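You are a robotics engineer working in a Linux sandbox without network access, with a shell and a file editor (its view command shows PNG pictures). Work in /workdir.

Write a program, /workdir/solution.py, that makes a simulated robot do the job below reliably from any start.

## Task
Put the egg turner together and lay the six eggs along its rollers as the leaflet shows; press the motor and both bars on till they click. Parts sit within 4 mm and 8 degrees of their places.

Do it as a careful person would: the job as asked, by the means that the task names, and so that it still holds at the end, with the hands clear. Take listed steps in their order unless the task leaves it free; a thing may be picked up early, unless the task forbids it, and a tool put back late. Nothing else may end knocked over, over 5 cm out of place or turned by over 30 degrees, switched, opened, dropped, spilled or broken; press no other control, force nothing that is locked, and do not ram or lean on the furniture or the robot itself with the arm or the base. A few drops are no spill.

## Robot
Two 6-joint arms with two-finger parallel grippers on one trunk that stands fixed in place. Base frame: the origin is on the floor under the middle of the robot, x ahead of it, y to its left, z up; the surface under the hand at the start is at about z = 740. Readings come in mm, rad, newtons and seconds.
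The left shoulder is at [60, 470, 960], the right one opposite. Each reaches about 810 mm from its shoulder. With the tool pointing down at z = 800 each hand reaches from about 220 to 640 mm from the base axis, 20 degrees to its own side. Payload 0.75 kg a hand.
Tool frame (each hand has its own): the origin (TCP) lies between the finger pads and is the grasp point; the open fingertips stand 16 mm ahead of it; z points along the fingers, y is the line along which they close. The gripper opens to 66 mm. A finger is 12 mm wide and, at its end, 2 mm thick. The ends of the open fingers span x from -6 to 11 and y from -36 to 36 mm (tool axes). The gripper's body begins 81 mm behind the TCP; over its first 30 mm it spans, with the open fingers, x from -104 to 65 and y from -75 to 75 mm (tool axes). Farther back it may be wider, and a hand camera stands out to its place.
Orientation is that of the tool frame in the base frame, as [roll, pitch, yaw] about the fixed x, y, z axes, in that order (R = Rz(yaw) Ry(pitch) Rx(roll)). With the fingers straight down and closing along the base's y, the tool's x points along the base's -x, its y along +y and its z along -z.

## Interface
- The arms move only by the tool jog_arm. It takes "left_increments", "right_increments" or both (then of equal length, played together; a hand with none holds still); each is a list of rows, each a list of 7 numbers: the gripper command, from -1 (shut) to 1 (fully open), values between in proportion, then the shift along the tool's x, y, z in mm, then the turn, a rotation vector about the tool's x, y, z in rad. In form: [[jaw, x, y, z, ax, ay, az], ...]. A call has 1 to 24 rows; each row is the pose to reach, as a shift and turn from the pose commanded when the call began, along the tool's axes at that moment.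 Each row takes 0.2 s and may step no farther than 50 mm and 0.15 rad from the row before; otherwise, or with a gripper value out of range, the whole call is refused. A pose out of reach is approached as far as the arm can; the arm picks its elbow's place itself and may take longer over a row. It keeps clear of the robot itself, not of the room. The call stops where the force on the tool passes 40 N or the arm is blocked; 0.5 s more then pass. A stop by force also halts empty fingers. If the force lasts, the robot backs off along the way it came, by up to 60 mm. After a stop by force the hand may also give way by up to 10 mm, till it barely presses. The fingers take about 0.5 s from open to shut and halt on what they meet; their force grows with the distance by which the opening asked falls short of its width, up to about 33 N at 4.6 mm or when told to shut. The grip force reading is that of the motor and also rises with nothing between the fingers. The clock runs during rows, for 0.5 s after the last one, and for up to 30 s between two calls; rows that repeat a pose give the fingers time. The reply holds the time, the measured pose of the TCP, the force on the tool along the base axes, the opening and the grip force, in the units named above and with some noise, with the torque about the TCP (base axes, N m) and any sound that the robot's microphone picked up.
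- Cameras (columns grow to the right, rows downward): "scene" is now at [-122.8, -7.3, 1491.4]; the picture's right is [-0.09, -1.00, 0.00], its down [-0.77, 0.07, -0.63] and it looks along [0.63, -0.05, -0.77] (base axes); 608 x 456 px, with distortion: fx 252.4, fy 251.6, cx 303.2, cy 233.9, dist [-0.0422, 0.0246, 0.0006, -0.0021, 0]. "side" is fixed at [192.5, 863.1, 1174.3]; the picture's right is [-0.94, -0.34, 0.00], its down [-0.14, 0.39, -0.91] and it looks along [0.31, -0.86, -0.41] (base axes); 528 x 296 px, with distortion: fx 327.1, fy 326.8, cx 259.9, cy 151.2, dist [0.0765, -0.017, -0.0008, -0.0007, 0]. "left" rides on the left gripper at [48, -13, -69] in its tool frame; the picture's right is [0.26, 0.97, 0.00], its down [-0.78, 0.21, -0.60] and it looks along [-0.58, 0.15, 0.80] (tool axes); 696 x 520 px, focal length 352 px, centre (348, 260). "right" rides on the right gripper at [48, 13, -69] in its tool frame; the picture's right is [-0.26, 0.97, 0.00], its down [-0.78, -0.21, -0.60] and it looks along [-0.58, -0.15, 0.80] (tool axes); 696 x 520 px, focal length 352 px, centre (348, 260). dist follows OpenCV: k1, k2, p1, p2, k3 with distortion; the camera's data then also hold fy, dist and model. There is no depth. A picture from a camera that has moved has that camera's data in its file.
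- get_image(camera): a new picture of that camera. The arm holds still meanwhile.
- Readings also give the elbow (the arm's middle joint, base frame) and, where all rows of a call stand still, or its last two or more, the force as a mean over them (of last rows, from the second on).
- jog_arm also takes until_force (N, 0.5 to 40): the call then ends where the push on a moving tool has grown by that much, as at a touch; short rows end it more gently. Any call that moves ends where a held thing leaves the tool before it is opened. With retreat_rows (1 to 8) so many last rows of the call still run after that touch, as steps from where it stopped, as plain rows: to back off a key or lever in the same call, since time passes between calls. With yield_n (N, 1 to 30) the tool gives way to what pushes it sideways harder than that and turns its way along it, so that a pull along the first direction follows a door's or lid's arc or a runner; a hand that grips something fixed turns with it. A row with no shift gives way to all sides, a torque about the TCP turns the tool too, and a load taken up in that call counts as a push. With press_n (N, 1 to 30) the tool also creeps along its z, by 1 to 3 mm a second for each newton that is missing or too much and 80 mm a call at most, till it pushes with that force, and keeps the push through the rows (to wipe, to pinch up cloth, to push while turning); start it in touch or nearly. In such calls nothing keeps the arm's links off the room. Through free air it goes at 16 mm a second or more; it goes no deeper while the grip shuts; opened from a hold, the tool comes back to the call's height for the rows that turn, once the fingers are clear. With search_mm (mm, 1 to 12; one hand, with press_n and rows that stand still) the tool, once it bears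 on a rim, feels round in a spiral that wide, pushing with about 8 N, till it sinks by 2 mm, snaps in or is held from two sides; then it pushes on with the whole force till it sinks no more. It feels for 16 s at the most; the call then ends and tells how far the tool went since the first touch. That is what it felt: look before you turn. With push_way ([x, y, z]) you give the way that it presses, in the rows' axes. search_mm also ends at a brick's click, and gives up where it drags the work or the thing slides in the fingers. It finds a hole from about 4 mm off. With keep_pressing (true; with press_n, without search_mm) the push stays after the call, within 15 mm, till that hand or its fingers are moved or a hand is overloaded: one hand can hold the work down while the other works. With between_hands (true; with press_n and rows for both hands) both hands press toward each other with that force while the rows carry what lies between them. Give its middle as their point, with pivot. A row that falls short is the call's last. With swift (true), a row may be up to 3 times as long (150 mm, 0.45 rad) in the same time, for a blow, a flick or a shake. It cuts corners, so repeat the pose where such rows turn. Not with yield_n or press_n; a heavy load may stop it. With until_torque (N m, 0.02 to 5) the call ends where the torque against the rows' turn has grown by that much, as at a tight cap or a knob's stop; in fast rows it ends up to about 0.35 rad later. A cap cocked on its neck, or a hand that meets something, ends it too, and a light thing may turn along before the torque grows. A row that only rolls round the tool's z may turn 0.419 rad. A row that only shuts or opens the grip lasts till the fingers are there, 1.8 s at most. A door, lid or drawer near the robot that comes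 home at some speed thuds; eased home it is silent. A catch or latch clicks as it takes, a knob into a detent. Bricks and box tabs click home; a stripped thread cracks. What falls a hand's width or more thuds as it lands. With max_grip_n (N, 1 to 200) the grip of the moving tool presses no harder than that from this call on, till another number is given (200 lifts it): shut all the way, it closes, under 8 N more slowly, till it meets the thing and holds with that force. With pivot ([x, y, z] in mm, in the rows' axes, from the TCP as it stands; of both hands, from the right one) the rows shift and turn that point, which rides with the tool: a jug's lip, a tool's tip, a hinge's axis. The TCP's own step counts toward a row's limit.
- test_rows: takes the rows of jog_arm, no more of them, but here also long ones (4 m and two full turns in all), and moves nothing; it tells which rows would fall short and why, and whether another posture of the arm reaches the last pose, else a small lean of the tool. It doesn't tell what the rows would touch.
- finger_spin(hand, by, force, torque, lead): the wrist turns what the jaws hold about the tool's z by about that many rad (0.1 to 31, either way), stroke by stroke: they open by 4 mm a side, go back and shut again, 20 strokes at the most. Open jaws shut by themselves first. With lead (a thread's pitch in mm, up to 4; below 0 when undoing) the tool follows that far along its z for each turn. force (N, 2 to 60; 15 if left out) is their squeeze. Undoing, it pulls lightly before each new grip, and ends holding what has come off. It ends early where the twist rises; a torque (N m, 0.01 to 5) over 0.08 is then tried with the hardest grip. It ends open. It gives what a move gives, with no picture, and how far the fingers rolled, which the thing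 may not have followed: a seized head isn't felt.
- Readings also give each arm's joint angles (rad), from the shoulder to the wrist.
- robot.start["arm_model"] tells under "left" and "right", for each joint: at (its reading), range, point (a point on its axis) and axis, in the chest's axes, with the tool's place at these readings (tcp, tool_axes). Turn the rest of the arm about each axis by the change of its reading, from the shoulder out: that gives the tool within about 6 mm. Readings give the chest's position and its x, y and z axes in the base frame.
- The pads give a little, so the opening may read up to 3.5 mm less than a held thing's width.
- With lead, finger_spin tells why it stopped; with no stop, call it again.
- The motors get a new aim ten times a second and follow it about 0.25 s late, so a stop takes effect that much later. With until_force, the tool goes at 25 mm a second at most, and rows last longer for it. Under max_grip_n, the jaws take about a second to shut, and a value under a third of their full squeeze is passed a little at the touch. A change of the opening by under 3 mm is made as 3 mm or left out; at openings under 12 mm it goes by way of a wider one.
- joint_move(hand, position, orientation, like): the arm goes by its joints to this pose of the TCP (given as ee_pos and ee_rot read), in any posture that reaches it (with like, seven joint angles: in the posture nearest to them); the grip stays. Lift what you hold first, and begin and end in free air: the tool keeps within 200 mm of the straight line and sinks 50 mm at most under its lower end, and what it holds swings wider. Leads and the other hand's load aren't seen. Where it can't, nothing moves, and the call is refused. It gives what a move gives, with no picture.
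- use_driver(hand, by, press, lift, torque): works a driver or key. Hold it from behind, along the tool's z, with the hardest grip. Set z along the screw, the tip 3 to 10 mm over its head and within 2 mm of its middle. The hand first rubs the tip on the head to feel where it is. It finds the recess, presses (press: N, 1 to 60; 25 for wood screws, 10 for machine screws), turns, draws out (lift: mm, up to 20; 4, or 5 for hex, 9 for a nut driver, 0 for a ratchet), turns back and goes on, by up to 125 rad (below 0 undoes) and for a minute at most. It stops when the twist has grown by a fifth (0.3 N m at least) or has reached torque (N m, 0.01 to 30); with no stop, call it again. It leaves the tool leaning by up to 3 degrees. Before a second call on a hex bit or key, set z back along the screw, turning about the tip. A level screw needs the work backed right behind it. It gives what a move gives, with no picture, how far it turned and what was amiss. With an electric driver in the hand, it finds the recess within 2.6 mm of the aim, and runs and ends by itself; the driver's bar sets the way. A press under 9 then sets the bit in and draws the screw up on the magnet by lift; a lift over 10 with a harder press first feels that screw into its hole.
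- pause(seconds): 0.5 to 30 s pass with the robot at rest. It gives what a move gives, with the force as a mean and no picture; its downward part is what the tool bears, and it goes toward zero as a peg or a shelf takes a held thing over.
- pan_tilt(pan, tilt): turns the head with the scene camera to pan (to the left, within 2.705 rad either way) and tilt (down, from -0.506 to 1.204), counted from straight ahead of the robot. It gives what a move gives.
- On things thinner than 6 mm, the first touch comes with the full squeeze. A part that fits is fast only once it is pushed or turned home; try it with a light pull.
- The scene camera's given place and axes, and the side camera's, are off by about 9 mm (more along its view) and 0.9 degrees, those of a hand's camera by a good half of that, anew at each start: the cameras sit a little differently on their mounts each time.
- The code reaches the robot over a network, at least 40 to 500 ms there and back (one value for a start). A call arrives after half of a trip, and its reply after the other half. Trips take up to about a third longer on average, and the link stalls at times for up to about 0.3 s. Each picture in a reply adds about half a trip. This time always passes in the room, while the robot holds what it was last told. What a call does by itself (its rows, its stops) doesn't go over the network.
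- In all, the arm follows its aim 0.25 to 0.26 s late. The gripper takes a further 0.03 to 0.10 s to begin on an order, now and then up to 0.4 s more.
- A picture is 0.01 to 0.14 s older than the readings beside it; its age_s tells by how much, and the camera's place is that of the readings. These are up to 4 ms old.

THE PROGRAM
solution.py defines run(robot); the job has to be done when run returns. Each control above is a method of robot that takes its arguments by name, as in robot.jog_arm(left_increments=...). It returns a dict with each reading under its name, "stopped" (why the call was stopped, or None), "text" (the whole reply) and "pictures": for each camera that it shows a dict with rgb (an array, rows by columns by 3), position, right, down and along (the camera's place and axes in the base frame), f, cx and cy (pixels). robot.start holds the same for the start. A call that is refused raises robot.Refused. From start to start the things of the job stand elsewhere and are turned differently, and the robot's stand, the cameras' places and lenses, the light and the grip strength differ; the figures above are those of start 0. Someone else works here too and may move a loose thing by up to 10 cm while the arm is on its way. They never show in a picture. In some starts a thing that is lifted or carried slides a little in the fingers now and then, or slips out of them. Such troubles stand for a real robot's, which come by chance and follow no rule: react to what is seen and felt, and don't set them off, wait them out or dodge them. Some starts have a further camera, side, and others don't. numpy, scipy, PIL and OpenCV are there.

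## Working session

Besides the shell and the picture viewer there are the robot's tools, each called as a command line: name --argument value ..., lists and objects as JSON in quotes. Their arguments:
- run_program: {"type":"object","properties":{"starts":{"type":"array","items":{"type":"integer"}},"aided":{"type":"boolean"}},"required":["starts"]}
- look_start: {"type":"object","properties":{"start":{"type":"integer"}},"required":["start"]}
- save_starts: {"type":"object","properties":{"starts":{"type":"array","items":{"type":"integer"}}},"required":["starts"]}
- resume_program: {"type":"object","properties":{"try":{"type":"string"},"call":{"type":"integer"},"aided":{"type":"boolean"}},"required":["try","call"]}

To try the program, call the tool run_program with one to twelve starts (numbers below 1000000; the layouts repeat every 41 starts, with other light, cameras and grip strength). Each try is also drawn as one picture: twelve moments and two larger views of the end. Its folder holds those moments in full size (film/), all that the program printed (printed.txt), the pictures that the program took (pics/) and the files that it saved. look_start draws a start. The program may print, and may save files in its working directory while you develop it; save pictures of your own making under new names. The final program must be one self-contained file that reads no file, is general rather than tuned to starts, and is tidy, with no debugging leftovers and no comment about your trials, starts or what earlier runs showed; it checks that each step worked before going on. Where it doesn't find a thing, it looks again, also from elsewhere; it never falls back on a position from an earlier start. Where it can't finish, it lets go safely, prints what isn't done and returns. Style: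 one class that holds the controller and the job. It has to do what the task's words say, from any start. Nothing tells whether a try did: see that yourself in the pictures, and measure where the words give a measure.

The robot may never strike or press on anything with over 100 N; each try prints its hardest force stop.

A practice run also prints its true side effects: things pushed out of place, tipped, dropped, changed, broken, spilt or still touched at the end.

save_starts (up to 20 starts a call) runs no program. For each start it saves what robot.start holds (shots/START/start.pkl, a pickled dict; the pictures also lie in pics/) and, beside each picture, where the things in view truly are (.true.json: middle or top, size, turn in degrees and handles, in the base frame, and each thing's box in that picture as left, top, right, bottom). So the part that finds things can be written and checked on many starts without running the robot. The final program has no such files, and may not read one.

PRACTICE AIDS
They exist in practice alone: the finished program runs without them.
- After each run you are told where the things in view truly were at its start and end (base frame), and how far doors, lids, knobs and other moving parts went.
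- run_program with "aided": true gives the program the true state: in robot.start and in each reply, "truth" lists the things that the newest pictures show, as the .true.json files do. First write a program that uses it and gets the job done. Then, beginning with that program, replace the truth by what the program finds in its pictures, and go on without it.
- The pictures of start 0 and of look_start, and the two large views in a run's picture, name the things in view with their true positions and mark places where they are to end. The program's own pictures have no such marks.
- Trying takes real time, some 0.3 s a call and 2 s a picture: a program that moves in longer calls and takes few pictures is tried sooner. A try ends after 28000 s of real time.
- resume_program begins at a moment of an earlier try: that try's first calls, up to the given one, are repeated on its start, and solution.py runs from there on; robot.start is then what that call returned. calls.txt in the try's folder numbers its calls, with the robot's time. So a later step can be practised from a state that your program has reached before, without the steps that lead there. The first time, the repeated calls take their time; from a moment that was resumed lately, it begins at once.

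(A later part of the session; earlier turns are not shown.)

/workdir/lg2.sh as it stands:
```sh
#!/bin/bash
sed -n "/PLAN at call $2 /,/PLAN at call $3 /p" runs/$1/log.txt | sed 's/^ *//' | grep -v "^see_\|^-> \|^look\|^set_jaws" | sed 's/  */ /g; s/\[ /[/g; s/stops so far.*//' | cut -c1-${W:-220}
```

```bash
cd /workdir; sed -n 160,312p runs/036_start20/log.txt | sed 's/^ *//; s/  */ /g; s/\[ /[/g; s/stops so far.*//' | cut -c1-200
```

```text
FOUND idler gear[645.7 351.9 753. ] x [-0.67, -0.05, -0.74] TRUE [641, 350, 753] yaw -88 tilt 0
FOUND idler gear[645.9 115.2 753.3] x [-0.22, 0.7, -0.68] TRUE [641, 114, 753] yaw 40 tilt 0
FOUND motor[370.6 -180.8 740.9] x [1.0, 0.03, -0.0] TRUE [355, -182, 761] yaw -89 tilt 0
FOUND thermometer[505.9 -302.4 773.4] x [-0.04, -0.04, 1.0] TRUE [501, -304, 766] yaw -106 tilt 0
PLAN at call 72 idler gear move(left idler gear[636.8 270.1 754. ] [528.4 -40.8 768. ] g0 c9.1 pick4.6 o18 place4.4 l9.6) seat0 2.4s
pick move(left idler gear[636.8 270.1 754. ] [528.4 -40.8 768. ] g0 c9.1 pick4.6 o18 place4.4 l9.6) seat0 (t=158)
set_jaws left 66.00 (t=158)
#73 jog_arm l 1 F [0.3 -0.1 -0.4] w 66.0 0.1 
travel right <[300. -500. 990.] t0> (t=190)
#74 jog_arm r 17 F [5.5 1.1 1.6] w 66.0 0.1 
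#75 jog_arm r 16 F [3.9 -1.2 1.6] w 66.0 0.0 
miss [-0.7 0.7 0.3] [1.1 2.1 -3.5]
travel left <[634.8 284.4 865. ] t8> (t=198)
#76 jog_arm l 17 F [-4.5 -0.1 -2.6] w 66.0 0.0 
#77 jog_arm l 16 F [-8.6 0.8 -1.5] w 66.0 0.0 
#78 jog_arm l 16 F [-12.1 4.1 -0.9] w 66.0 0.1 
miss [-0.8 0.2 -1.3] [-2. 2.9 0.8]
glide left <[634.8 284.4 843.8] t8> (t=210)
#79 jog_arm l 7 F [2.4 -0.6 1.3] w 66.0 0.0 
miss [-0.9 0.5 -2.5] [2.8 7.9 1.3]
look V28
recognise idler gear[636.8 270.1 754. ] V28 (t=212)
refit F0 idler gear V28 s0.99 n82 [-1.4 -0.3 0.5] [0.9 3.8 0.7]
see_part idler gear[636.8 270.1 754. ] [V28] 6 
refit F1 idler gear V28 s0.99 n82 [-1.4 -0.3 0.5] [0.9 3.8 0.7]
see_idler_seat idler gear[635.4 269.9 753.4] <[636.8 270.1 754. ] t176> V28 
-> False
-> True
SEEN True idler gear[635.4 269.9 753.4] x [-0.98, 0.22, 0.0] seat None TRUE [633, 268, 753] yaw 77 tilt 0
-> True
-> False
PLAN at call 80 idler gear move(left idler gear[645.7 351.9 753. ] [528.3 15.2 768. ] g8 c3.9 pick0.4 o39 place2.6 l10.0) seat1 2.1s
pick move(left idler gear[645.7 351.9 753. ] [528.3 15.2 768. ] g8 c3.9 pick0.4 o39 place2.6 l10.0) seat1 (t=212)
set_jaws left 66.00 (t=212)
#81 jog_arm l 1 F [-5.2 1.3 0.4] w 66.0 0.1 
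travel left <[628.2 350.7 828.5] t17> (t=217)
#82 jog_arm l 13 F [11.1 -4. -1.6] w 66.0 0.1 
#83 jog_arm l 12 F [9.1 -1.8 -0.9] w 66.0 0.2 
miss [0. 0.4 0.3] [-0.6 -0.9 0.4]
glide left <[628.2 350.7 819.3] t17> (t=223)
#84 jog_arm l 6 F [1.5 -0.9 2.1] w 66.0 0.0 
miss [-0.7 -0.5 1.2] [-0.8 -3.8 -1.1]
look V29
recognise idler gear[645.7 351.9 753. ] V29 (t=225)
refit F2 idler gear V29 s0.58 n107 [0.5 -0. -2.7] [0.1 -1.5 -1.6]
see_part idler gear[645.7 352. 749.7] [V29] 6 
refit F3 idler gear V29 s0.79 n101 [-0.3 -0. 0.3] [0. -2.4 0.5]
see_idler_seat idler gear[645.5 352. 750. ] <[645.7 352. 749.7] t176> V29 
-> False
-> True
SEEN True idler gear[645.5 352. 750. ] x [-0.99, -0.03, -0.1] seat None TRUE [641, 350, 753] yaw -88 tilt 0
-> True
travel left <[642.8 353.7 793.4] t26> (t=225)
#86 jog_arm l 9 F [0.9 0. 1.5] w 66.0 0.1 
miss [-0.3 -0.7 -1.2] [-1.6 3.5 0.6]
look V30
see_part idler gear[645.5 352. 750. ] [V29,V30] 2 (t=229)
refit F4 idler gear V30 s0.70 n203 [-0.4 -0.2 0.9] [-0. 1. -0.2]
see_idler_seat idler gear[645. 351.7 750.8] <[645.5 352. 750. ] t174> V30 
-> False
-> True
SEEN True idler gear[645. 351.7 750.8] x [-1.0, -0.02, -0.08] seat None TRUE [641, 350, 753] yaw -88 tilt 0
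set_jaws left 40.64 (t=229)
#88 jog_arm l 1 F [-2.1 0.1 1.3] w 40.8 0.1 
line_up left <[642.6 353.5 785.3] t25> [[3.5 0. 16. ]] 1.00 (t=230)
glide left <[642.6 353.5 789.8] t25> 
#89 jog_arm l 3 F [-7.3 1.3 0.6] w 40.8 0.0 
miss [0.4 -0.1 0.8] [2.7 -3.9 2.7]
lower left <[642.6 353.5 764.5] t25> (t=232)
glide left <[642.6 353.5 764.5] t25> 
#90 jog_arm l 9 F [-6.8 0.8 1.4] w 40.8 0.1 
miss [0.1 1.4 -0.4] [4.8 4.4 -0.4]
-> -0.36
set_jaws left 0 200 (t=234)
#91 jog_arm l 1 F [-6.8 0.8 2.3] w 25.2 30.4 
glide left <[643.5 354.5 802. ] t25> (t=235)
#92 jog_arm l 10 F [-0.1 0. -2.8] w 25.2 30.9 
miss [-1.7 0.5 -0.3] [0.8 10.5 0.7]
-> True
place left <[528.3 15.2 768. ] t180> 1 (t=238)
glide left <[641.8 355. 865. ] t24> (t=238)
#93 jog_arm l 10 F [-0.5 0.3 -3.5] w 25.2 30.8 
miss [1.4 0.1 3. ] [-1.7 -5.7 2.7]
travel left <[527.2 17. 865. ] t21> (t=241)
#94 jog_arm l 15 F [-8.4 3.1 -1. ] w 25.2 31.0 
#95 jog_arm l 15 F [-7.1 7.9 -0.6] w 25.2 30.9 
miss [-0.4 0. -0. ] [-6.4 -1.4 -0.8]
glide left <[527.2 17. 839.6] t21> (t=248)
#96 jog_arm l 8 F [1.7 -2. 2.1] w 25.2 31.0 
miss [-1.4 0.1 -2.8] [-2.5 5.8 -6.4]
look V31
see_held left V31 (t=250)
refit F5 idler gear V31 s0.54 n65 [1. 0.1 -0.8] [0. 0. 0.]
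see_frame V31 (t=250)
-> True
travel left <[522.9 17.3 816.2] t23> (t=250)
#98 jog_arm l 7 F [7.9 -7.8 -1.6] w 25.2 30.6 
miss [1.2 -1.5 6.5] [-5.7 -4. 1.1]
look V32
see_held left V32 (t=253)
refit F6 idler gear V32 s0.67 n65 [0.3 0.1 -0.3] [-0. 0.1 0.1]
see_frame V32 (t=253)
-> True
line_up left <[522.3 17.2 808.5] t23> arr 0.70 (t=253)
glide left <[522.3 17.2 813. ] t23> 
#100 jog_arm l 7 F [1.4 -1.9 0.8] w 25.2 30.8 
miss [-1. 1. -4.5] [0. 0.8 1.9]
glide left <[522.3 17.2 811.5] t23> 
#101 jog_arm l 4 F [-7.9 8.7 0.8] w 25.2 30.8 
miss [-1.3 -0.3 -2.3] [2.6 9.1 -5.8]
glide left <[522.3 17.2 810. ] t23> 
#102 jog_arm l 3 F [2.6 -3.5 -0.2] w 25.2 30.5 
miss [-0.6 0.5 -2.1] [2.2 5.9 4.7]
glide left <[522.3 17.2 808.5] t23> 
#103 jog_arm l 2 F [4. -4.1 -0.5] w 25.2 31.4 
miss [-0.3 0.2 -0.7] [2.9 4.2 -2.4]
lower left <[522.3 17.2 797.3] t23> (t=260)
glide left <[522.3 17.2 797.3] t23> 
#104 jog_arm l 7 F [-0.6 -1. 7.2] w 25.2 31.1 
miss [0.7 -0.5 2.3] [3.7 -4.5 -2.7]
glide left <[522.3 17.2 795. ] t23> 
#105 jog_arm l 4 F [-3.3 2.1 10.3] w 25.2 31.1 
miss [0.8 -0.6 4.6] [1.9 -6.8 -0.7]
-> 2.26
set_jaws left 34.80 (t=263)
#106 jog_arm l 1 F [-2.1 1.2 7.2] w 35.2 0.0 
glide left <[523. 17. 843.9] t23> (t=264)
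#107 jog_arm l 11 F [1.5 -1. -3.3] w 35.2 0.1 
miss [0.4 -0.5 1. ] [-4.1 -4. 0.2]
set_jaws left 66.00 (t=267)
#108 jog_arm l 1 F [-1. 0.6 -3.1] w 66.0 0.0 
look V33
see_frame V33 (t=268)
-> True
see_part idler gear[527.2 15.6 768. ] [V33] 4 (t=268)
refit F7 idler gear V33 s0.56 n50 [-2.6 0.7 -1.1] [0. -4.1 1. ]
see_idler_seat idler gear[527.2 15.6 768. ] <[527.2 15.6 768. ] t179> V33 
-> False
-> False
SEEN False idler gear[527.2 15.6 768. ] x [1.0, 0.0, 0.0] seat None TRUE [528, 14, 781] yaw -89 tilt 70
recognise idler gear[527.2 15.6 768. ] V33 (t=268)
refit F8 idler gear V33 s0.51 n64 [-2.9 0.8 -0.6] [-0. -4.1 1.5]
see_part idler gear[527.2 15.6 768. ] [V33] 6 
refit F9 idler gear V33 s0.51 n64 [-2.9 0.8 -0.6] [-0. -4.1 1.5]
see_idler_seat idler gear[527.2 15.6 768. ] <[527.2 15.6 768. ] t179> V33 
-> False
-> False
SEEN False idler gear[527.2 15.6 768. ] x [1.0, 0.0, 0.0] seat None TRUE [528, 14, 781] yaw -89 tilt 70
-> False
!! the idler gear did not stay where it was put
!! STEP Lost the idler gear did not stay where it was put 
survey (t=268)
inspect (t=268)
```

```bash
cd /workdir; sed -n 619,712p runs/036_start20/log.txt | sed 's/^ *//; s/  */ /g; s/\[ /[/g; s/stops so far.*//' | cut -c1-200 | head -50
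```

```text
PLAN at call 245 idler gear move(left idler gear[635.7 269.9 753.4] [528.3 15.3 768. ] g11 c6.7 pick1.3 o37 place4.5 l11.3) seat1 2.0s
pick move(left idler gear[635.7 269.9 753.4] [528.3 15.3 768. ] g11 c6.7 pick1.3 o37 place4.5 l11.3) seat1 (t=585)
set_jaws left 66.00 (t=585)
#246 jog_arm l 1 F [9.9 -2.8 -0.4] w 66.0 0.0 
travel left <[617.8 282.6 835.1] t21> (t=590)
#247 jog_arm l 13 F [9.3 -2.1 -0.7] w 66.0 0.0 
#248 jog_arm l 13 F [8.4 -1.6 -0.7] w 66.0 0.0 
miss [-0.4 -0.1 1.8] [-5.3 -2.9 5.5]
glide left <[617.8 282.6 818.4] t21> (t=597)
#249 jog_arm l 8 F [-0.4 0.8 1.9] w 66.0 0.1 
miss [-0. -0.2 0.8] [1. -0.7 -5.1]
look V84
recognise idler gear[635.7 269.9 753.4] V84 (t=599)
refit F12 idler gear V84 s0.80 n101 [2. -0.7 -2.8] [-1.3 -5.8 -0.5]
see_part idler gear[635.7 269.9 753.4] [V84] 6 
refit F13 idler gear V84 s0.80 n101 [2. -0.7 -2.8] [-1.3 -5.8 -0.5]
see_idler_seat idler gear[637.7 269.2 750.6] <[635.7 269.9 753.4] t179> V84 
-> False
-> True
SEEN True idler gear[637.7 269.2 750.6] x [-0.97, 0.22, -0.1] seat None TRUE [633, 268, 753] yaw 77 tilt 0
-> True
set_jaws left 20.15 (t=599)
#251 jog_arm l 1 F [-0.5 0.1 1.6] w 20.0 0.2 
travel left <[634.1 263.5 800. ] t9> (t=602)
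#252 jog_arm l 14 F [-9.6 2.8 0.7] w 20.0 0.0 
#253 jog_arm l 13 F [-10.8 4.2 -0.2] w 20.0 0.0 
miss [0.5 0.3 -1. ] [2.1 3.9 -2.3]
glide left <[634.1 263.5 797.7] t9> (t=609)
#254 jog_arm l 4 F [4.4 -1.9 -2.6] w 20.0 0.1 
miss [-0.3 0.4 -2.2] [1.8 3. -3.4]
look V85
see_part idler gear[637.7 269.2 750.6] [V85] 2 (t=610)
refit F14 idler gear V85 s0.80 n91 [-1.3 -0.1 0.3] [0.5 2.1 1.5]
see_idler_seat idler gear[635.2 269.9 753.4] <[637.7 269.2 750.6] t174> V85 
-> False
-> True
SEEN True idler gear[635.2 269.9 753.4] x [-0.97, 0.22, -0.0] seat None TRUE [633, 268, 753] yaw 77 tilt 0
set_jaws left 20.15 (t=610)
#256 jog_arm l 1 F [3.8 -1. -2.2] w 20.0 0.0 
line_up left <[633.8 263.7 791.6] t7> [[3.5 0. 16. ]] 1.00 (t=611)
glide left <[633.8 263.7 796.1] t7> 
!! the left arm cannot reach that far
!! the left arm cannot reach that far
!! the left arm cannot reach that far
!! STEP Trouble the left arm cannot reach that far 
PLAN at call 256 idler gear move(left idler gear[635.2 269.9 753.4] [528.3 15.3 768. ] g18 c8.5 pick3.1 o35 place4.5 l11.3) seat1 2.4s
pick move(left idler gear[635.2 269.9 753.4] [528.3 15.3 768. ] g18 c8.5 pick3.1 o35 place4.5 l11.3) seat1 (t=611)
set_jaws left 66.00 (t=611)
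#257 jog_arm l 1 F [11.4 -4.4 -1.7] w 66.0 0.0 
glide left <[634.2 263.2 805.9] t9> (t=616)
```

```bash
cd /workdir; cat rv.py; cat src/f_kinds.py
```

```text
from dv import *
from ld import show,gam
import sys
ALL={k.name:k for k in (*KINDS,FRAME_KIND,HOLDERS_KIND)}
def load(run):
    D=pickle.load(open(f'runs/{run}/data.pkl','rb'));D['run']=run;return D
def view(D,n):
    d=D['views'][n]
    if 'v' not in d:
        d['v']=Record(rgb=cv2.imdecode(d['rgb'],1) if 'rgb' in d else cv2.imread(f"runs/{D['run']}/views/{n}.png"),camera=d['camera'],blocked=blind_spots(d['mount'],d['opening']),arm=d['hand'],hand=d['hand'],n=n,table=d.get('table',BROWN))
    return d['v']
def fitim(D,k,s=None,crop=400,at=None):
    f=D['fits'][k];v=view(D,f['views'][-1]);own=ALL[f['kind']];at=f['at'] if at is None else at
    size=np.linalg.norm(own.model.corners-own.middle,axis=1).max()*2.4*352/np.linalg.norm(v.camera[:3,3]-at[:3,3])
    s=s or float(np.clip(crop/size,crop/520,3))
    return label(draw(v,[(own.model,at)],s,.7,crop,[(ALL[n].model,p) for n,p in f['others']]),'F%d V%d %.2f'%(k,f['views'][-1],f['score']))
if __name__=='__main__':
    D=load(sys.argv[1]);ims=[]
    for a in sys.argv[2:]:
        if a[0]=='V': ims.append(label(gam(view(D,int(a[1:])).rgb),a))
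        else: ims.append(fitim(D,int(a[1:])))
    show(ims,'a',2 if any(a[0]=='V' for a in sys.argv[2:]) else 4)


# ---------------------------------------------------------------- the kinds of part and how to take them

def pitched(degrees):
    return spin(Y * np.radians(degrees))


def grips(point, closing, leans, depth, width, cost=0.0, lean_cost=0.0, pointing=-Z, rough=False):
    """Grasps whose fingertips reach depth beyond point, leaning about the closing line, with the camera either side.

    A rough grasp only serves to move a part to where it can be taken well.
    """
    found = []
    for lean, side in product(leans, (-1, 1)):
        ahead, across = spin(closing * np.radians(lean)) @ pointing, side * closing
        axes = np.c_[np.cross(across, ahead), across, ahead]
        found.append(Record(at=pose(point + ahead * depth - axes @ PAD, axes), width=width, rough=rough,
                            cost=cost + lean_cost * (lean / 30) ** 2))
    return found


def bar_grips(half_width):
    """Upright grasps, deep or shallow, and slanting ones for a bar that lies close before the robot's deck."""
    found = [grasp for y in (0, -20, 20, -40, 40, -56, 56) for lean in range(-40, 41, 10) for grasp in grips(
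        np.array([0, y, 4.5 + abs(lean) / 12]), X, [lean], 0, 2 * half_width, (y / 35) ** 2, 0.2)]
    for y, (height, cost) in product((0, -30, 30), ((7, 1.5), (9, 4))):
        found += grips(np.array([0, y, height]), X, [0], 0, 2 * half_width, (y / 35) ** 2 + cost)
    for y, rise in product((0, -30, 30), (1.5, 2.3, 3, 3.6)):
        slant = spin(Y * np.arctan2(rise, half_width))
        found += grips(np.array([0, y, 3.2 + 1.5 * rise]), slant @ X, [0], 0, 2 * np.hypot(half_width, rise),
                       (y / 35) ** 2 + rise ** 2 / 3, pointing=slant @ -Z, rough=True)
    return found


def kind(name, model, colour, seats, grasps, rests, engage, most_drop, **options):
    """Rests are the poses in which a part lies on the table. It meets its seat from engage mm above it."""
    defaults = dict(round=False, flip=None, force=200, clicks=False, least_drop=0.5, leeway=4, lean=0.02, askew=0.12, stable=1,
                    yaw_step=30, middle=np.zeros(3), body=model, long=False,
                    asides=((0, 0), (0, 0), (0, 1.2), (0, -1.2), (1.2, 0), (-1.2, 0), (0, 2.2), (0, -2.2)))
    own = Record(name=name, model=model, colour=colour, seats=seats, grasps=grasps, rests=rests, engage=engage,
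                 most_drop=most_drop, **{**defaults, **options})
    rolls = [pose(axes=spin(X * roll)) for roll in np.radians(np.arange(0, 360, 7.5) if own.round else [0])]
    own.turns = np.array(rolls + ([own.flip @ roll for roll in rolls] if own.flip is not None else []))
    own.skin = np.concatenate([points[::len(points) // 90 + 1] for points in (
        outline(own.body, Y * 1e4)[0], outline(own.body, Z * 1e4)[0], own.body.corners)])
    return own


HALF_TURN = pose(axes=spin(Z * np.pi))
IDLER = kind(
    "idler gear", shape(rod(-13, 13, 4), rod(-5.5, 5.5, 15.25)), "red", body=shape(rod(-13, 13, 4), rod(-5.5, 5.5, 13.4)),
    seats=[pose((GEAR_LINE, y, AXLE_HEIGHT)) for y in SLOTS[1::2]],
    grasps=grips(np.zeros(3), X, [0], -6, 11) + grips(np.zeros(3), X, [0], -9, 11, 0.8)
    + grips(np.zeros(3), Y, range(-50, 51, 10), 2.5, 27, 0.8, 0.1)
    + [grasp for skew, depth, width, cost in ((25, 6, 26, 8), (50, 6, 26, 8), (75, 6, 26, 8), (10, 0, 26, 14), (35, 0, 26, 16),
                                              (75, -8, 14, 12), (58, -7, 18, 18))
       for grasp in grips(np.zeros(3), spin(Z * np.radians(skew)) @ Y, range(10, 180, 20), depth, width, cost, rough=True)],
    rests=[pose(Z * 13.4), pose(Z * 12.4, pitched(49))], engage=23, most_drop=13, round=True, flip=HALF_TURN, yaw_step=20,
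    lean=0.12)
ROLLER = kind(
    "roller", build_roller(), "white",
    seats=[pose((GEAR_LINE - 76.1, y, AXLE_HEIGHT)) for y in SLOTS[::2]],
    grasps=[grasp for x, leans in ((10, [0]), (-26, [0]), (18, [-15, 15]), (-34, [-15, 15]), (25, [-30, 30]),
                                   (-41, [-30, 30]), (38, [0]), (-54, [0]))
            for grasp in grips(X * x, Y, leans, 5, 28, (x / 45) ** 2, 0.3)],
    rests=[pose(Z * 18), pose(Z * AXLE_HEIGHT)], engage=24, most_drop=8, round=True, yaw_step=5, lean=0.06, askew=0.044)
MOTOR = kind(
    "motor", build_motor(), "black",
    seats=[pose((91.8, MOTOR_SLOT, FLOOR))],
    grasps=[grasp for lean in (-50, -45, *range(-40, 41, 10), 45, 50)
            for grasp in grips(np.array([lean / 8, 0, 29 + abs(lean) / 8]), Y, [lean], 4, 44, 0, 0.2)
            + grips(np.array([lean / 5, 0, 37]), Y, [lean], 4, 44, 1.5, 0.2)
            + grips(np.array([0, -lean / 5, 35 + abs(lean) / 25]), X, [lean], 2, 34, 0.8, 0.2)],
    rests=[pose()], engage=29, most_drop=2, clicks=True, yaw_step=20, middle=Z * 33)
GEAR_BAR, FRONT_BAR = (kind(
    name, build_bar(half_width, pegs), colour,
    seats=[pose(np.mean(pegs, 0))],
    grasps=bar_grips(half_width),
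    rests=[pose()], engage=12, most_drop=2, flip=HALF_TURN, clicks=True, yaw_step=4, middle=Z * 10, long=True, leeway=5.5,
    askew=0.048, asides=((0, 0), (0, 1.8), (0, -1.8), (0, 0), (0, 3.4), (0, -3.4), (1.2, 0), (-1.2, 0), (0, 5), (0, -5)))
    for name, half_width, pegs, colour in (("wide bar", 15, FAR_PEGS, "green"), ("narrow bar", 8.1, NEAR_PEGS, "blue")))
THERMOMETER = kind(
    "thermometer", build_thermometer(), "white",
    seats=[upright(*TUBE, 35.6)],
    grasps=grips(X * 6, Y, range(0, 181, 10), 3.5, 40, pointing=-X),
    rests=[upright(0, 0, 25), pose(Z * 20), pose(Z * 12, pitched(90)), pose(Z * 16.8, pitched(-33))], stable=2,
    engage=26, most_drop=14, round=True, middle=X * 6, leeway=10, lean=0.1, askew=0.3)
EGG = kind(
    "egg", build_egg(), "shell",
    seats=[pose((x, y, 47)) for x in (7.3, -58.4) for y in SLOTS[1::2]],
    grasps=grips(X * -3, Y, range(-50, 51, 10), 4, 40, 0, 0.3) + grips(X * -3, Y, range(-50, 51, 10), 2.2, 40, 1, 0.3)
    + grips(np.zeros(3), X, [0], 4, 53, 1, rough=True)
    + [grasp for skew in np.radians([20, 45, 68, 79, 101, 112, 135, 160]) for grasp in grips(
        np.zeros(3), spin(Z * skew) @ Y, [-45, 45], 5.5, 40 + 13 * np.sin(skew) ** 2, 4 + 4 * np.sin(2 * skew) ** 2, rough=True)],
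    rests=[pose(Z * 19.8)], engage=14, most_drop=3.5, round=True, force=9, least_drop=1)
KINDS = (IDLER, ROLLER, MOTOR, GEAR_BAR, FRONT_BAR, THERMOMETER, EGG)
FRAME_KIND = kind("frame", FRAME, "yellow", [], [], [pose()], 0, 0, yaw_step=5, middle=Z * FLOOR)
HOLDERS_KIND = kind("holders", HOLDERS, "wood", [], [], [pose()], 0, 0, yaw_step=360, middle=Z * FLOOR)


def upturned(own, at):
    """Of the poses that a round part shows alike, the one whose z is nearest to up."""
    return pose(at[:3, 3], along(at[:3, 0], Z if abs(at[2, 0]) < 0.95 else -X)) if own.round else at


def misfit(own, at, goal):
    """The step from a part's pose to the nearest pose that looks like the goal."""
    steps = [offset(at, end) for end in ([goal] if own.flip is None else [goal, goal @ own.flip])]
    if own.round:
        ways = [goal[:3, 0]] if own.flip is None else [goal[:3, 0], -goal[:3, 0]]
        steps = [np.r_[steps[0][:3], unit(np.cross(at[:3, 0], way)) * np.arccos(np.clip(at[:3, 0] @ way, -1, 1))] for way in ways]
    return min(steps, key=lambda step: np.linalg.norm(step[3:]))


def seat_of(own, at, frame):
    """The number of the seat in which a part lies, if any. One that clicks may still stand proud of it."""
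    for k, seat in enumerate(own.seats):
        step = misfit(own, at, frame @ seat)
        if np.linalg.norm(step[:2]) < 3.2 and -(7 if own.clicks else 4) < step[2] < 4 and np.linalg.norm(step[3:]) < own.askew:
            return k
    return None
```

```bash
cd /workdir; cat src/h_plan.py
```

```text
# ---------------------------------------------------------------- planning moves

MOST_TILT, MOST_SIDE_TILT = np.radians([57, 38])
MARGINS = ((4, 8, 0.0), (2, 8, 0.7), (1, 4, 2.5), (0, 2, 8.0))  # beside the fingertips, beside the rest, cost
EASY, FEASIBLE = 10.0, 60.0
TABLE_EDGE = -228.0  # the table's near edge, from the racks' origin
NO_MOVE = Record(cost=np.inf)


def headroom(ground, arm, tools, openings, close, wide):
    """How far each tool pose must rise for the gripper to clear the ground."""
    lifts = [lift(ground, tools, BODY, wide, wide, arm.deck)]
    for side in (-1, 1):
        moved = tools.copy()
        moved[:, :3, 3] += tools[:, :3, 1] * np.reshape(side * openings / 2, (-1, 1))
        lifts.append(lift(ground, moved, FINGER_END * [1, side, 1], close, 0.3 * close, arm.deck))
        lifts.append(lift(ground, moved, FINGER_REST * [1, side, 1], wide, wide / 2, arm.deck))
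    return np.max(lifts, 0)


def approaches(own, at, arm, ground, grasps, drops=(0, 0)):
    """For each grasp the best way to have the tool at a part: cost, tool pose, opening, and lift within drops."""
    tools = ((at @ own.turns)[:, None] @ np.array([grasp.at for grasp in grasps])).reshape(-1, 4, 4)
    widths = np.tile([grasp.width for grasp in grasps], len(own.turns))
    tilt, aside = np.arccos(np.clip(-tools[:, 2, 2], -1, 1)), np.arcsin(np.minimum(np.abs(tools[:, 2, 1]), 1))
    awkward = wobble(arm, tools) + (tilt / 0.6) ** 2 + (aside / 0.4) ** 2
    live = np.nonzero(np.isfinite(awkward) & (tilt < MOST_TILT) & (aside < MOST_SIDE_TILT))[0]
    best = np.tile([np.inf, 0, 0], (len(tools), 1))
    for close, wide, penalty in MARGINS:
        beaten = best[:, 0].reshape(len(own.turns), -1).min(0)
        live = live[awkward[live] + penalty < beaten[live % len(grasps)]]
        if len(live):
            opening = (widths[live] + 2 * close + 4) / np.cos(aside[live]) + 10 * np.tan(aside[live])
            opening = np.minimum(opening, FULL_OPENING)
            up = np.max([headroom(ground, arm, tools[live], gap, close, wide) for gap in (opening, widths[live])], 0)
            up = np.maximum(up, drops[0])
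            cost = awkward[live] + penalty + (up / (drops[1] + 1)) ** 2 * (drops[1] > 0) + 10 * np.maximum(up - drops[1], 0)
            better = cost < best[live, 0]
            best[live[better]] = np.c_[cost, opening, up][better]
    chosen = best[:, 0].reshape(len(own.turns), -1).argmin(0) * len(grasps) + np.arange(len(grasps))
    return [Record(cost=best[k, 0], tool=tools[k], opening=best[k, 1], lift=best[k, 2]) for k in chosen]


def cheapest(options):
    return min(options, key=lambda option: option.cost, default=NO_MOVE)


def picks_of(own, at, ground, arms):
    return {arm: approaches(own, at, arm, ground, own.grasps) for arm in arms}


def places_of(own, goal, ground, arms):
    return {arm: approaches(own, goal, arm, ground, own.grasps, (own.least_drop, own.most_drop)) for arm in arms}


def best_move(thing, picks, places, goal, seat=None):
    """The cheapest way for one hand to take a thing and set it down at a goal, which may be a seat."""
    return cheapest(
        Record(cost=picks[arm][k].cost + places[arm][k].cost + grasp.cost + thing.tried[k], arm=arm, thing=thing,
               goal=goal, seat=seat, grasp=k, pick=picks[arm][k], place=places[arm][k])
        for arm in picks for k, grasp in enumerate(thing.kind.grasps) if seat is None or not grasp.rough)


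def free_spots(thing, ground, holders, handlers, least_way=0):
    """Level places where a part can be put down with room all round, the most promising first.

    Each of the handlers gives, for a move to or from such a place, what the move's other end costs each arm.
    """
    own = thing.kind
    spots = np.array([holders @ pose((x, y, level), spin(Z * np.radians(yaw))) @ rest
                      for rest, level in product(own.rests[:own.stable], (0, FLOOR))
                      for yaw in range(0, 1 if abs(rest[2, 0]) > 0.99 else 360 if own.flip is None else 180, 45)
                      for x, y in product(range(-180, 181, 35), range(-560, 561, 40))
                      if not level or np.ptp(own.skin, axis=0).max() < 60])
    places = spread_out(spots, own.skin[::4])
    level, wider = places[..., 2].min(1), places + 0.5 * (places - spots[:, None, :3, 3])
    from_edge = places[..., 0].min(1) - holders[0, 3] - TABLE_EDGE
    way = np.linalg.norm((spots - thing.at)[:, :2, 3], axis=1)
    free = ((under(ground, places, 12).max(1) < level + 2) & (under(ground, wider, 0).min(1) > level - 3)
            & (from_edge > 25) & (way >= least_way))
    cost = 2 * (under(ground, places, 24).max(1) > level + 12) + np.maximum(110 - from_edge, 0) / 25 + way / 500
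    for costs in handlers:
        reach = {arm: np.linalg.norm(spots[:, :2, 3] - SHOULDER[arm.hand][:2], axis=1) for arm in costs}
        cost = cost + np.min([costs[arm] + (np.maximum(np.abs(reach[arm] - 420) - 100, 0) / 50) ** 2 for arm in costs], 0)
    order = np.argsort(np.where(free, cost, np.inf))[:min(48, free.sum())]
    return [Record(at=spots[k], cost=max(110 - from_edge[k], 0) / 25) for k in order]


def by_free_spot(thing, ground, holders, picks, onward=()):
    """The best move of a thing to a free spot, counting what it then costs to one of the onward goals.

    With no such goals the thing is only in the way, and goes well away from where it lies.
    """
    def least(tables):
        return {arm: min(cheapest(table[arm]).cost for table in tables) for arm in picks}

    best = NO_MOVE
    handlers = [least([picks])] + ([least([goal.places for goal in onward])] if onward else [])
    for spot in free_spots(thing, ground, holders, handlers, 0 if onward else 180):
        move = best_move(thing, picks, places_of(thing.kind, spot.at, ground, picks), spot.at)
        move.cost += spot.cost + 6
        if onward and move.cost < best.cost:
            again = picks_of(thing.kind, spot.at, ground, picks)
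            move.cost += cheapest(best_move(thing, again, goal.places, goal.at, goal.seat) for goal in onward).cost
        best = cheapest([best, move])
    return best


def ease(picks):
    return cheapest(way for ways in picks.values() for way in ways).cost


def make_room(thing, things, tall, arms):
    """The move of a loose neighbour after which a thing would be much easier to take, if there is one."""
    def picks_without(moved, *gone):
        return picks_of(moved.kind, moved.at, ground_of(tall, things, moved, *gone), arms)

    now = min(ease(picks_without(thing)), 2 * FEASIBLE)
    for other in things[2:]:
        if other is not thing and other.seat is None and np.linalg.norm((other.at - thing.at)[:2, 3]) < 200:
            gain = now - ease(picks_without(thing, other))
            if gain > EASY:
                move = by_free_spot(other, ground_of(tall, things, other), things[1].at, picks_without(other))
                if move.cost < min(gain, FEASIBLE):
                    return move
    return None


def fetch_early(things, tall, arms):
    """The move of a part that would be much harder to take once those before it are in place, if there is one."""
    built = [thing_of(own, things[0].at @ seat) for own in KINDS for seat in own.seats]
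    for thing in (thing for thing in things[2:] if thing.seat is None and thing.kind is not KINDS[0]):
        own = thing.kind
        before = [part for part in built if KINDS.index(part.kind) < KINDS.index(own)]
        later = ease(picks_of(own, thing.at, ground_of(tall, things[:2] + before), arms))
        if later > 2 * EASY:
            picks = picks_of(own, thing.at, ground_of(tall, things, thing), arms)
            if ease(picks) < later - EASY:
                move = by_free_spot(thing, ground_of(tall, things + built, thing), things[1].at, picks)
                if move.cost < min(later, FEASIBLE):
                    return move
    return None


def plan(own, things, tall, arms):
    """The next move toward filling a kind's seats, hardest first: straight there, from a filled seat, or by a free spot."""
    def goal_at(seat, ground):
        at = things[0].at @ own.seats[seat]
        return Record(seat=seat, at=at, places=places_of(own, at, ground, arms))

    def move_to(thing, goal):
        return best_move(thing, picks[thing], goal.places, goal.at, goal.seat)

    mine = [thing for thing in things if thing.kind is own]
    loose = [thing for thing in mine if thing.seat is None]
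    empty = [seat for seat in range(len(own.seats)) if all(thing.seat != seat for thing in mine)]
    picks, goals = {}, {}
    for thing in mine:
        ground = ground_of(tall, things, thing)
        picks[thing], goals[thing] = picks_of(own, thing.at, ground, arms), [goal_at(seat, ground) for seat in empty]
    for thing in sorted(loose, key=lambda thing: -ease(picks[thing])):
        alone = ease(picks_of(own, thing.at, ground_of(tall, things, *loose), arms))
        if 5 < ease(picks[thing]) < min(FEASIBLE, alone + 3):
            loose = [thing]
            break
    options = [cheapest(move_to(thing, goals[thing][k]) for thing in loose) for k in range(len(empty))]
    for seated in (thing for thing in mine if thing.seat is not None and max(move.cost for move in options) > 6):
        refill = cheapest(move_to(thing, goal_at(seated.seat, ground_of(tall, things, seated, thing))) for thing in loose)
        for k, goal in enumerate(goals[seated]):
            move = move_to(seated, goal)
            move.cost += 5 + refill.cost
            options[k] = cheapest([options[k], move])
    best = max((move for move in options if move.cost < EASY), key=lambda move: move.cost, default=cheapest(options))
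    for thing in loose if best.cost >= EASY else ():
        best = cheapest([best, by_free_spot(thing, ground_of(tall, things, thing), things[1].at, picks[thing], goals[thing])])
    for thing in loose if best.cost > 2 * EASY else ():
        move = make_room(thing, things, tall, arms)
        if move:
            return move
    return best if best.cost < FEASIBLE else None
```

```bash
cd /workdir; python rv.py 036_start20 2 3 4 5 6 7 12 14
```

```text
Traceback (most recent call last):
  File "/workdir/rv.py", line 21, in <module>
    else: ims.append(fitim(D,int(a[1:])))
                             ~~~^^^^^^^
ValueError: invalid literal for int() with base 10: ''
```

View /workdir/v/a.png

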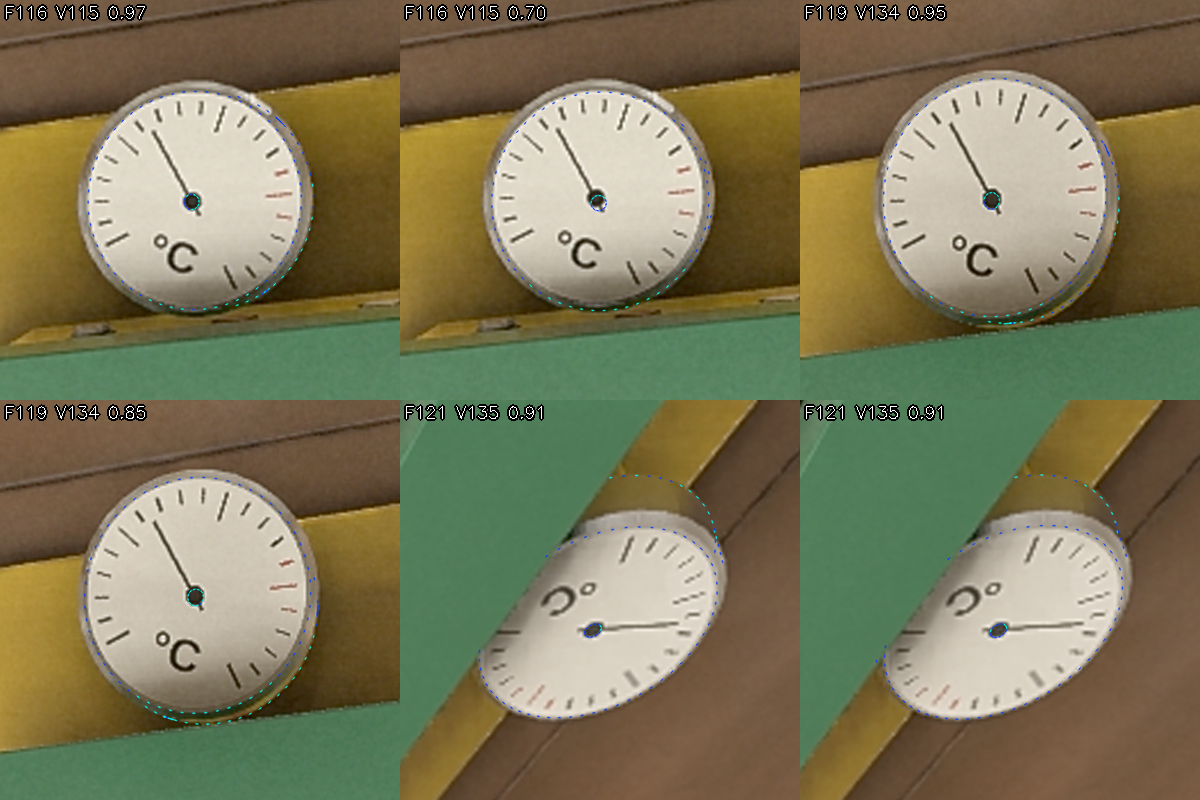

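```bash
cd /workdir; python rv.py 036_start20 F2 F3 F4 F5 F6 F7 F12 F14
```

```text
(no output)
```

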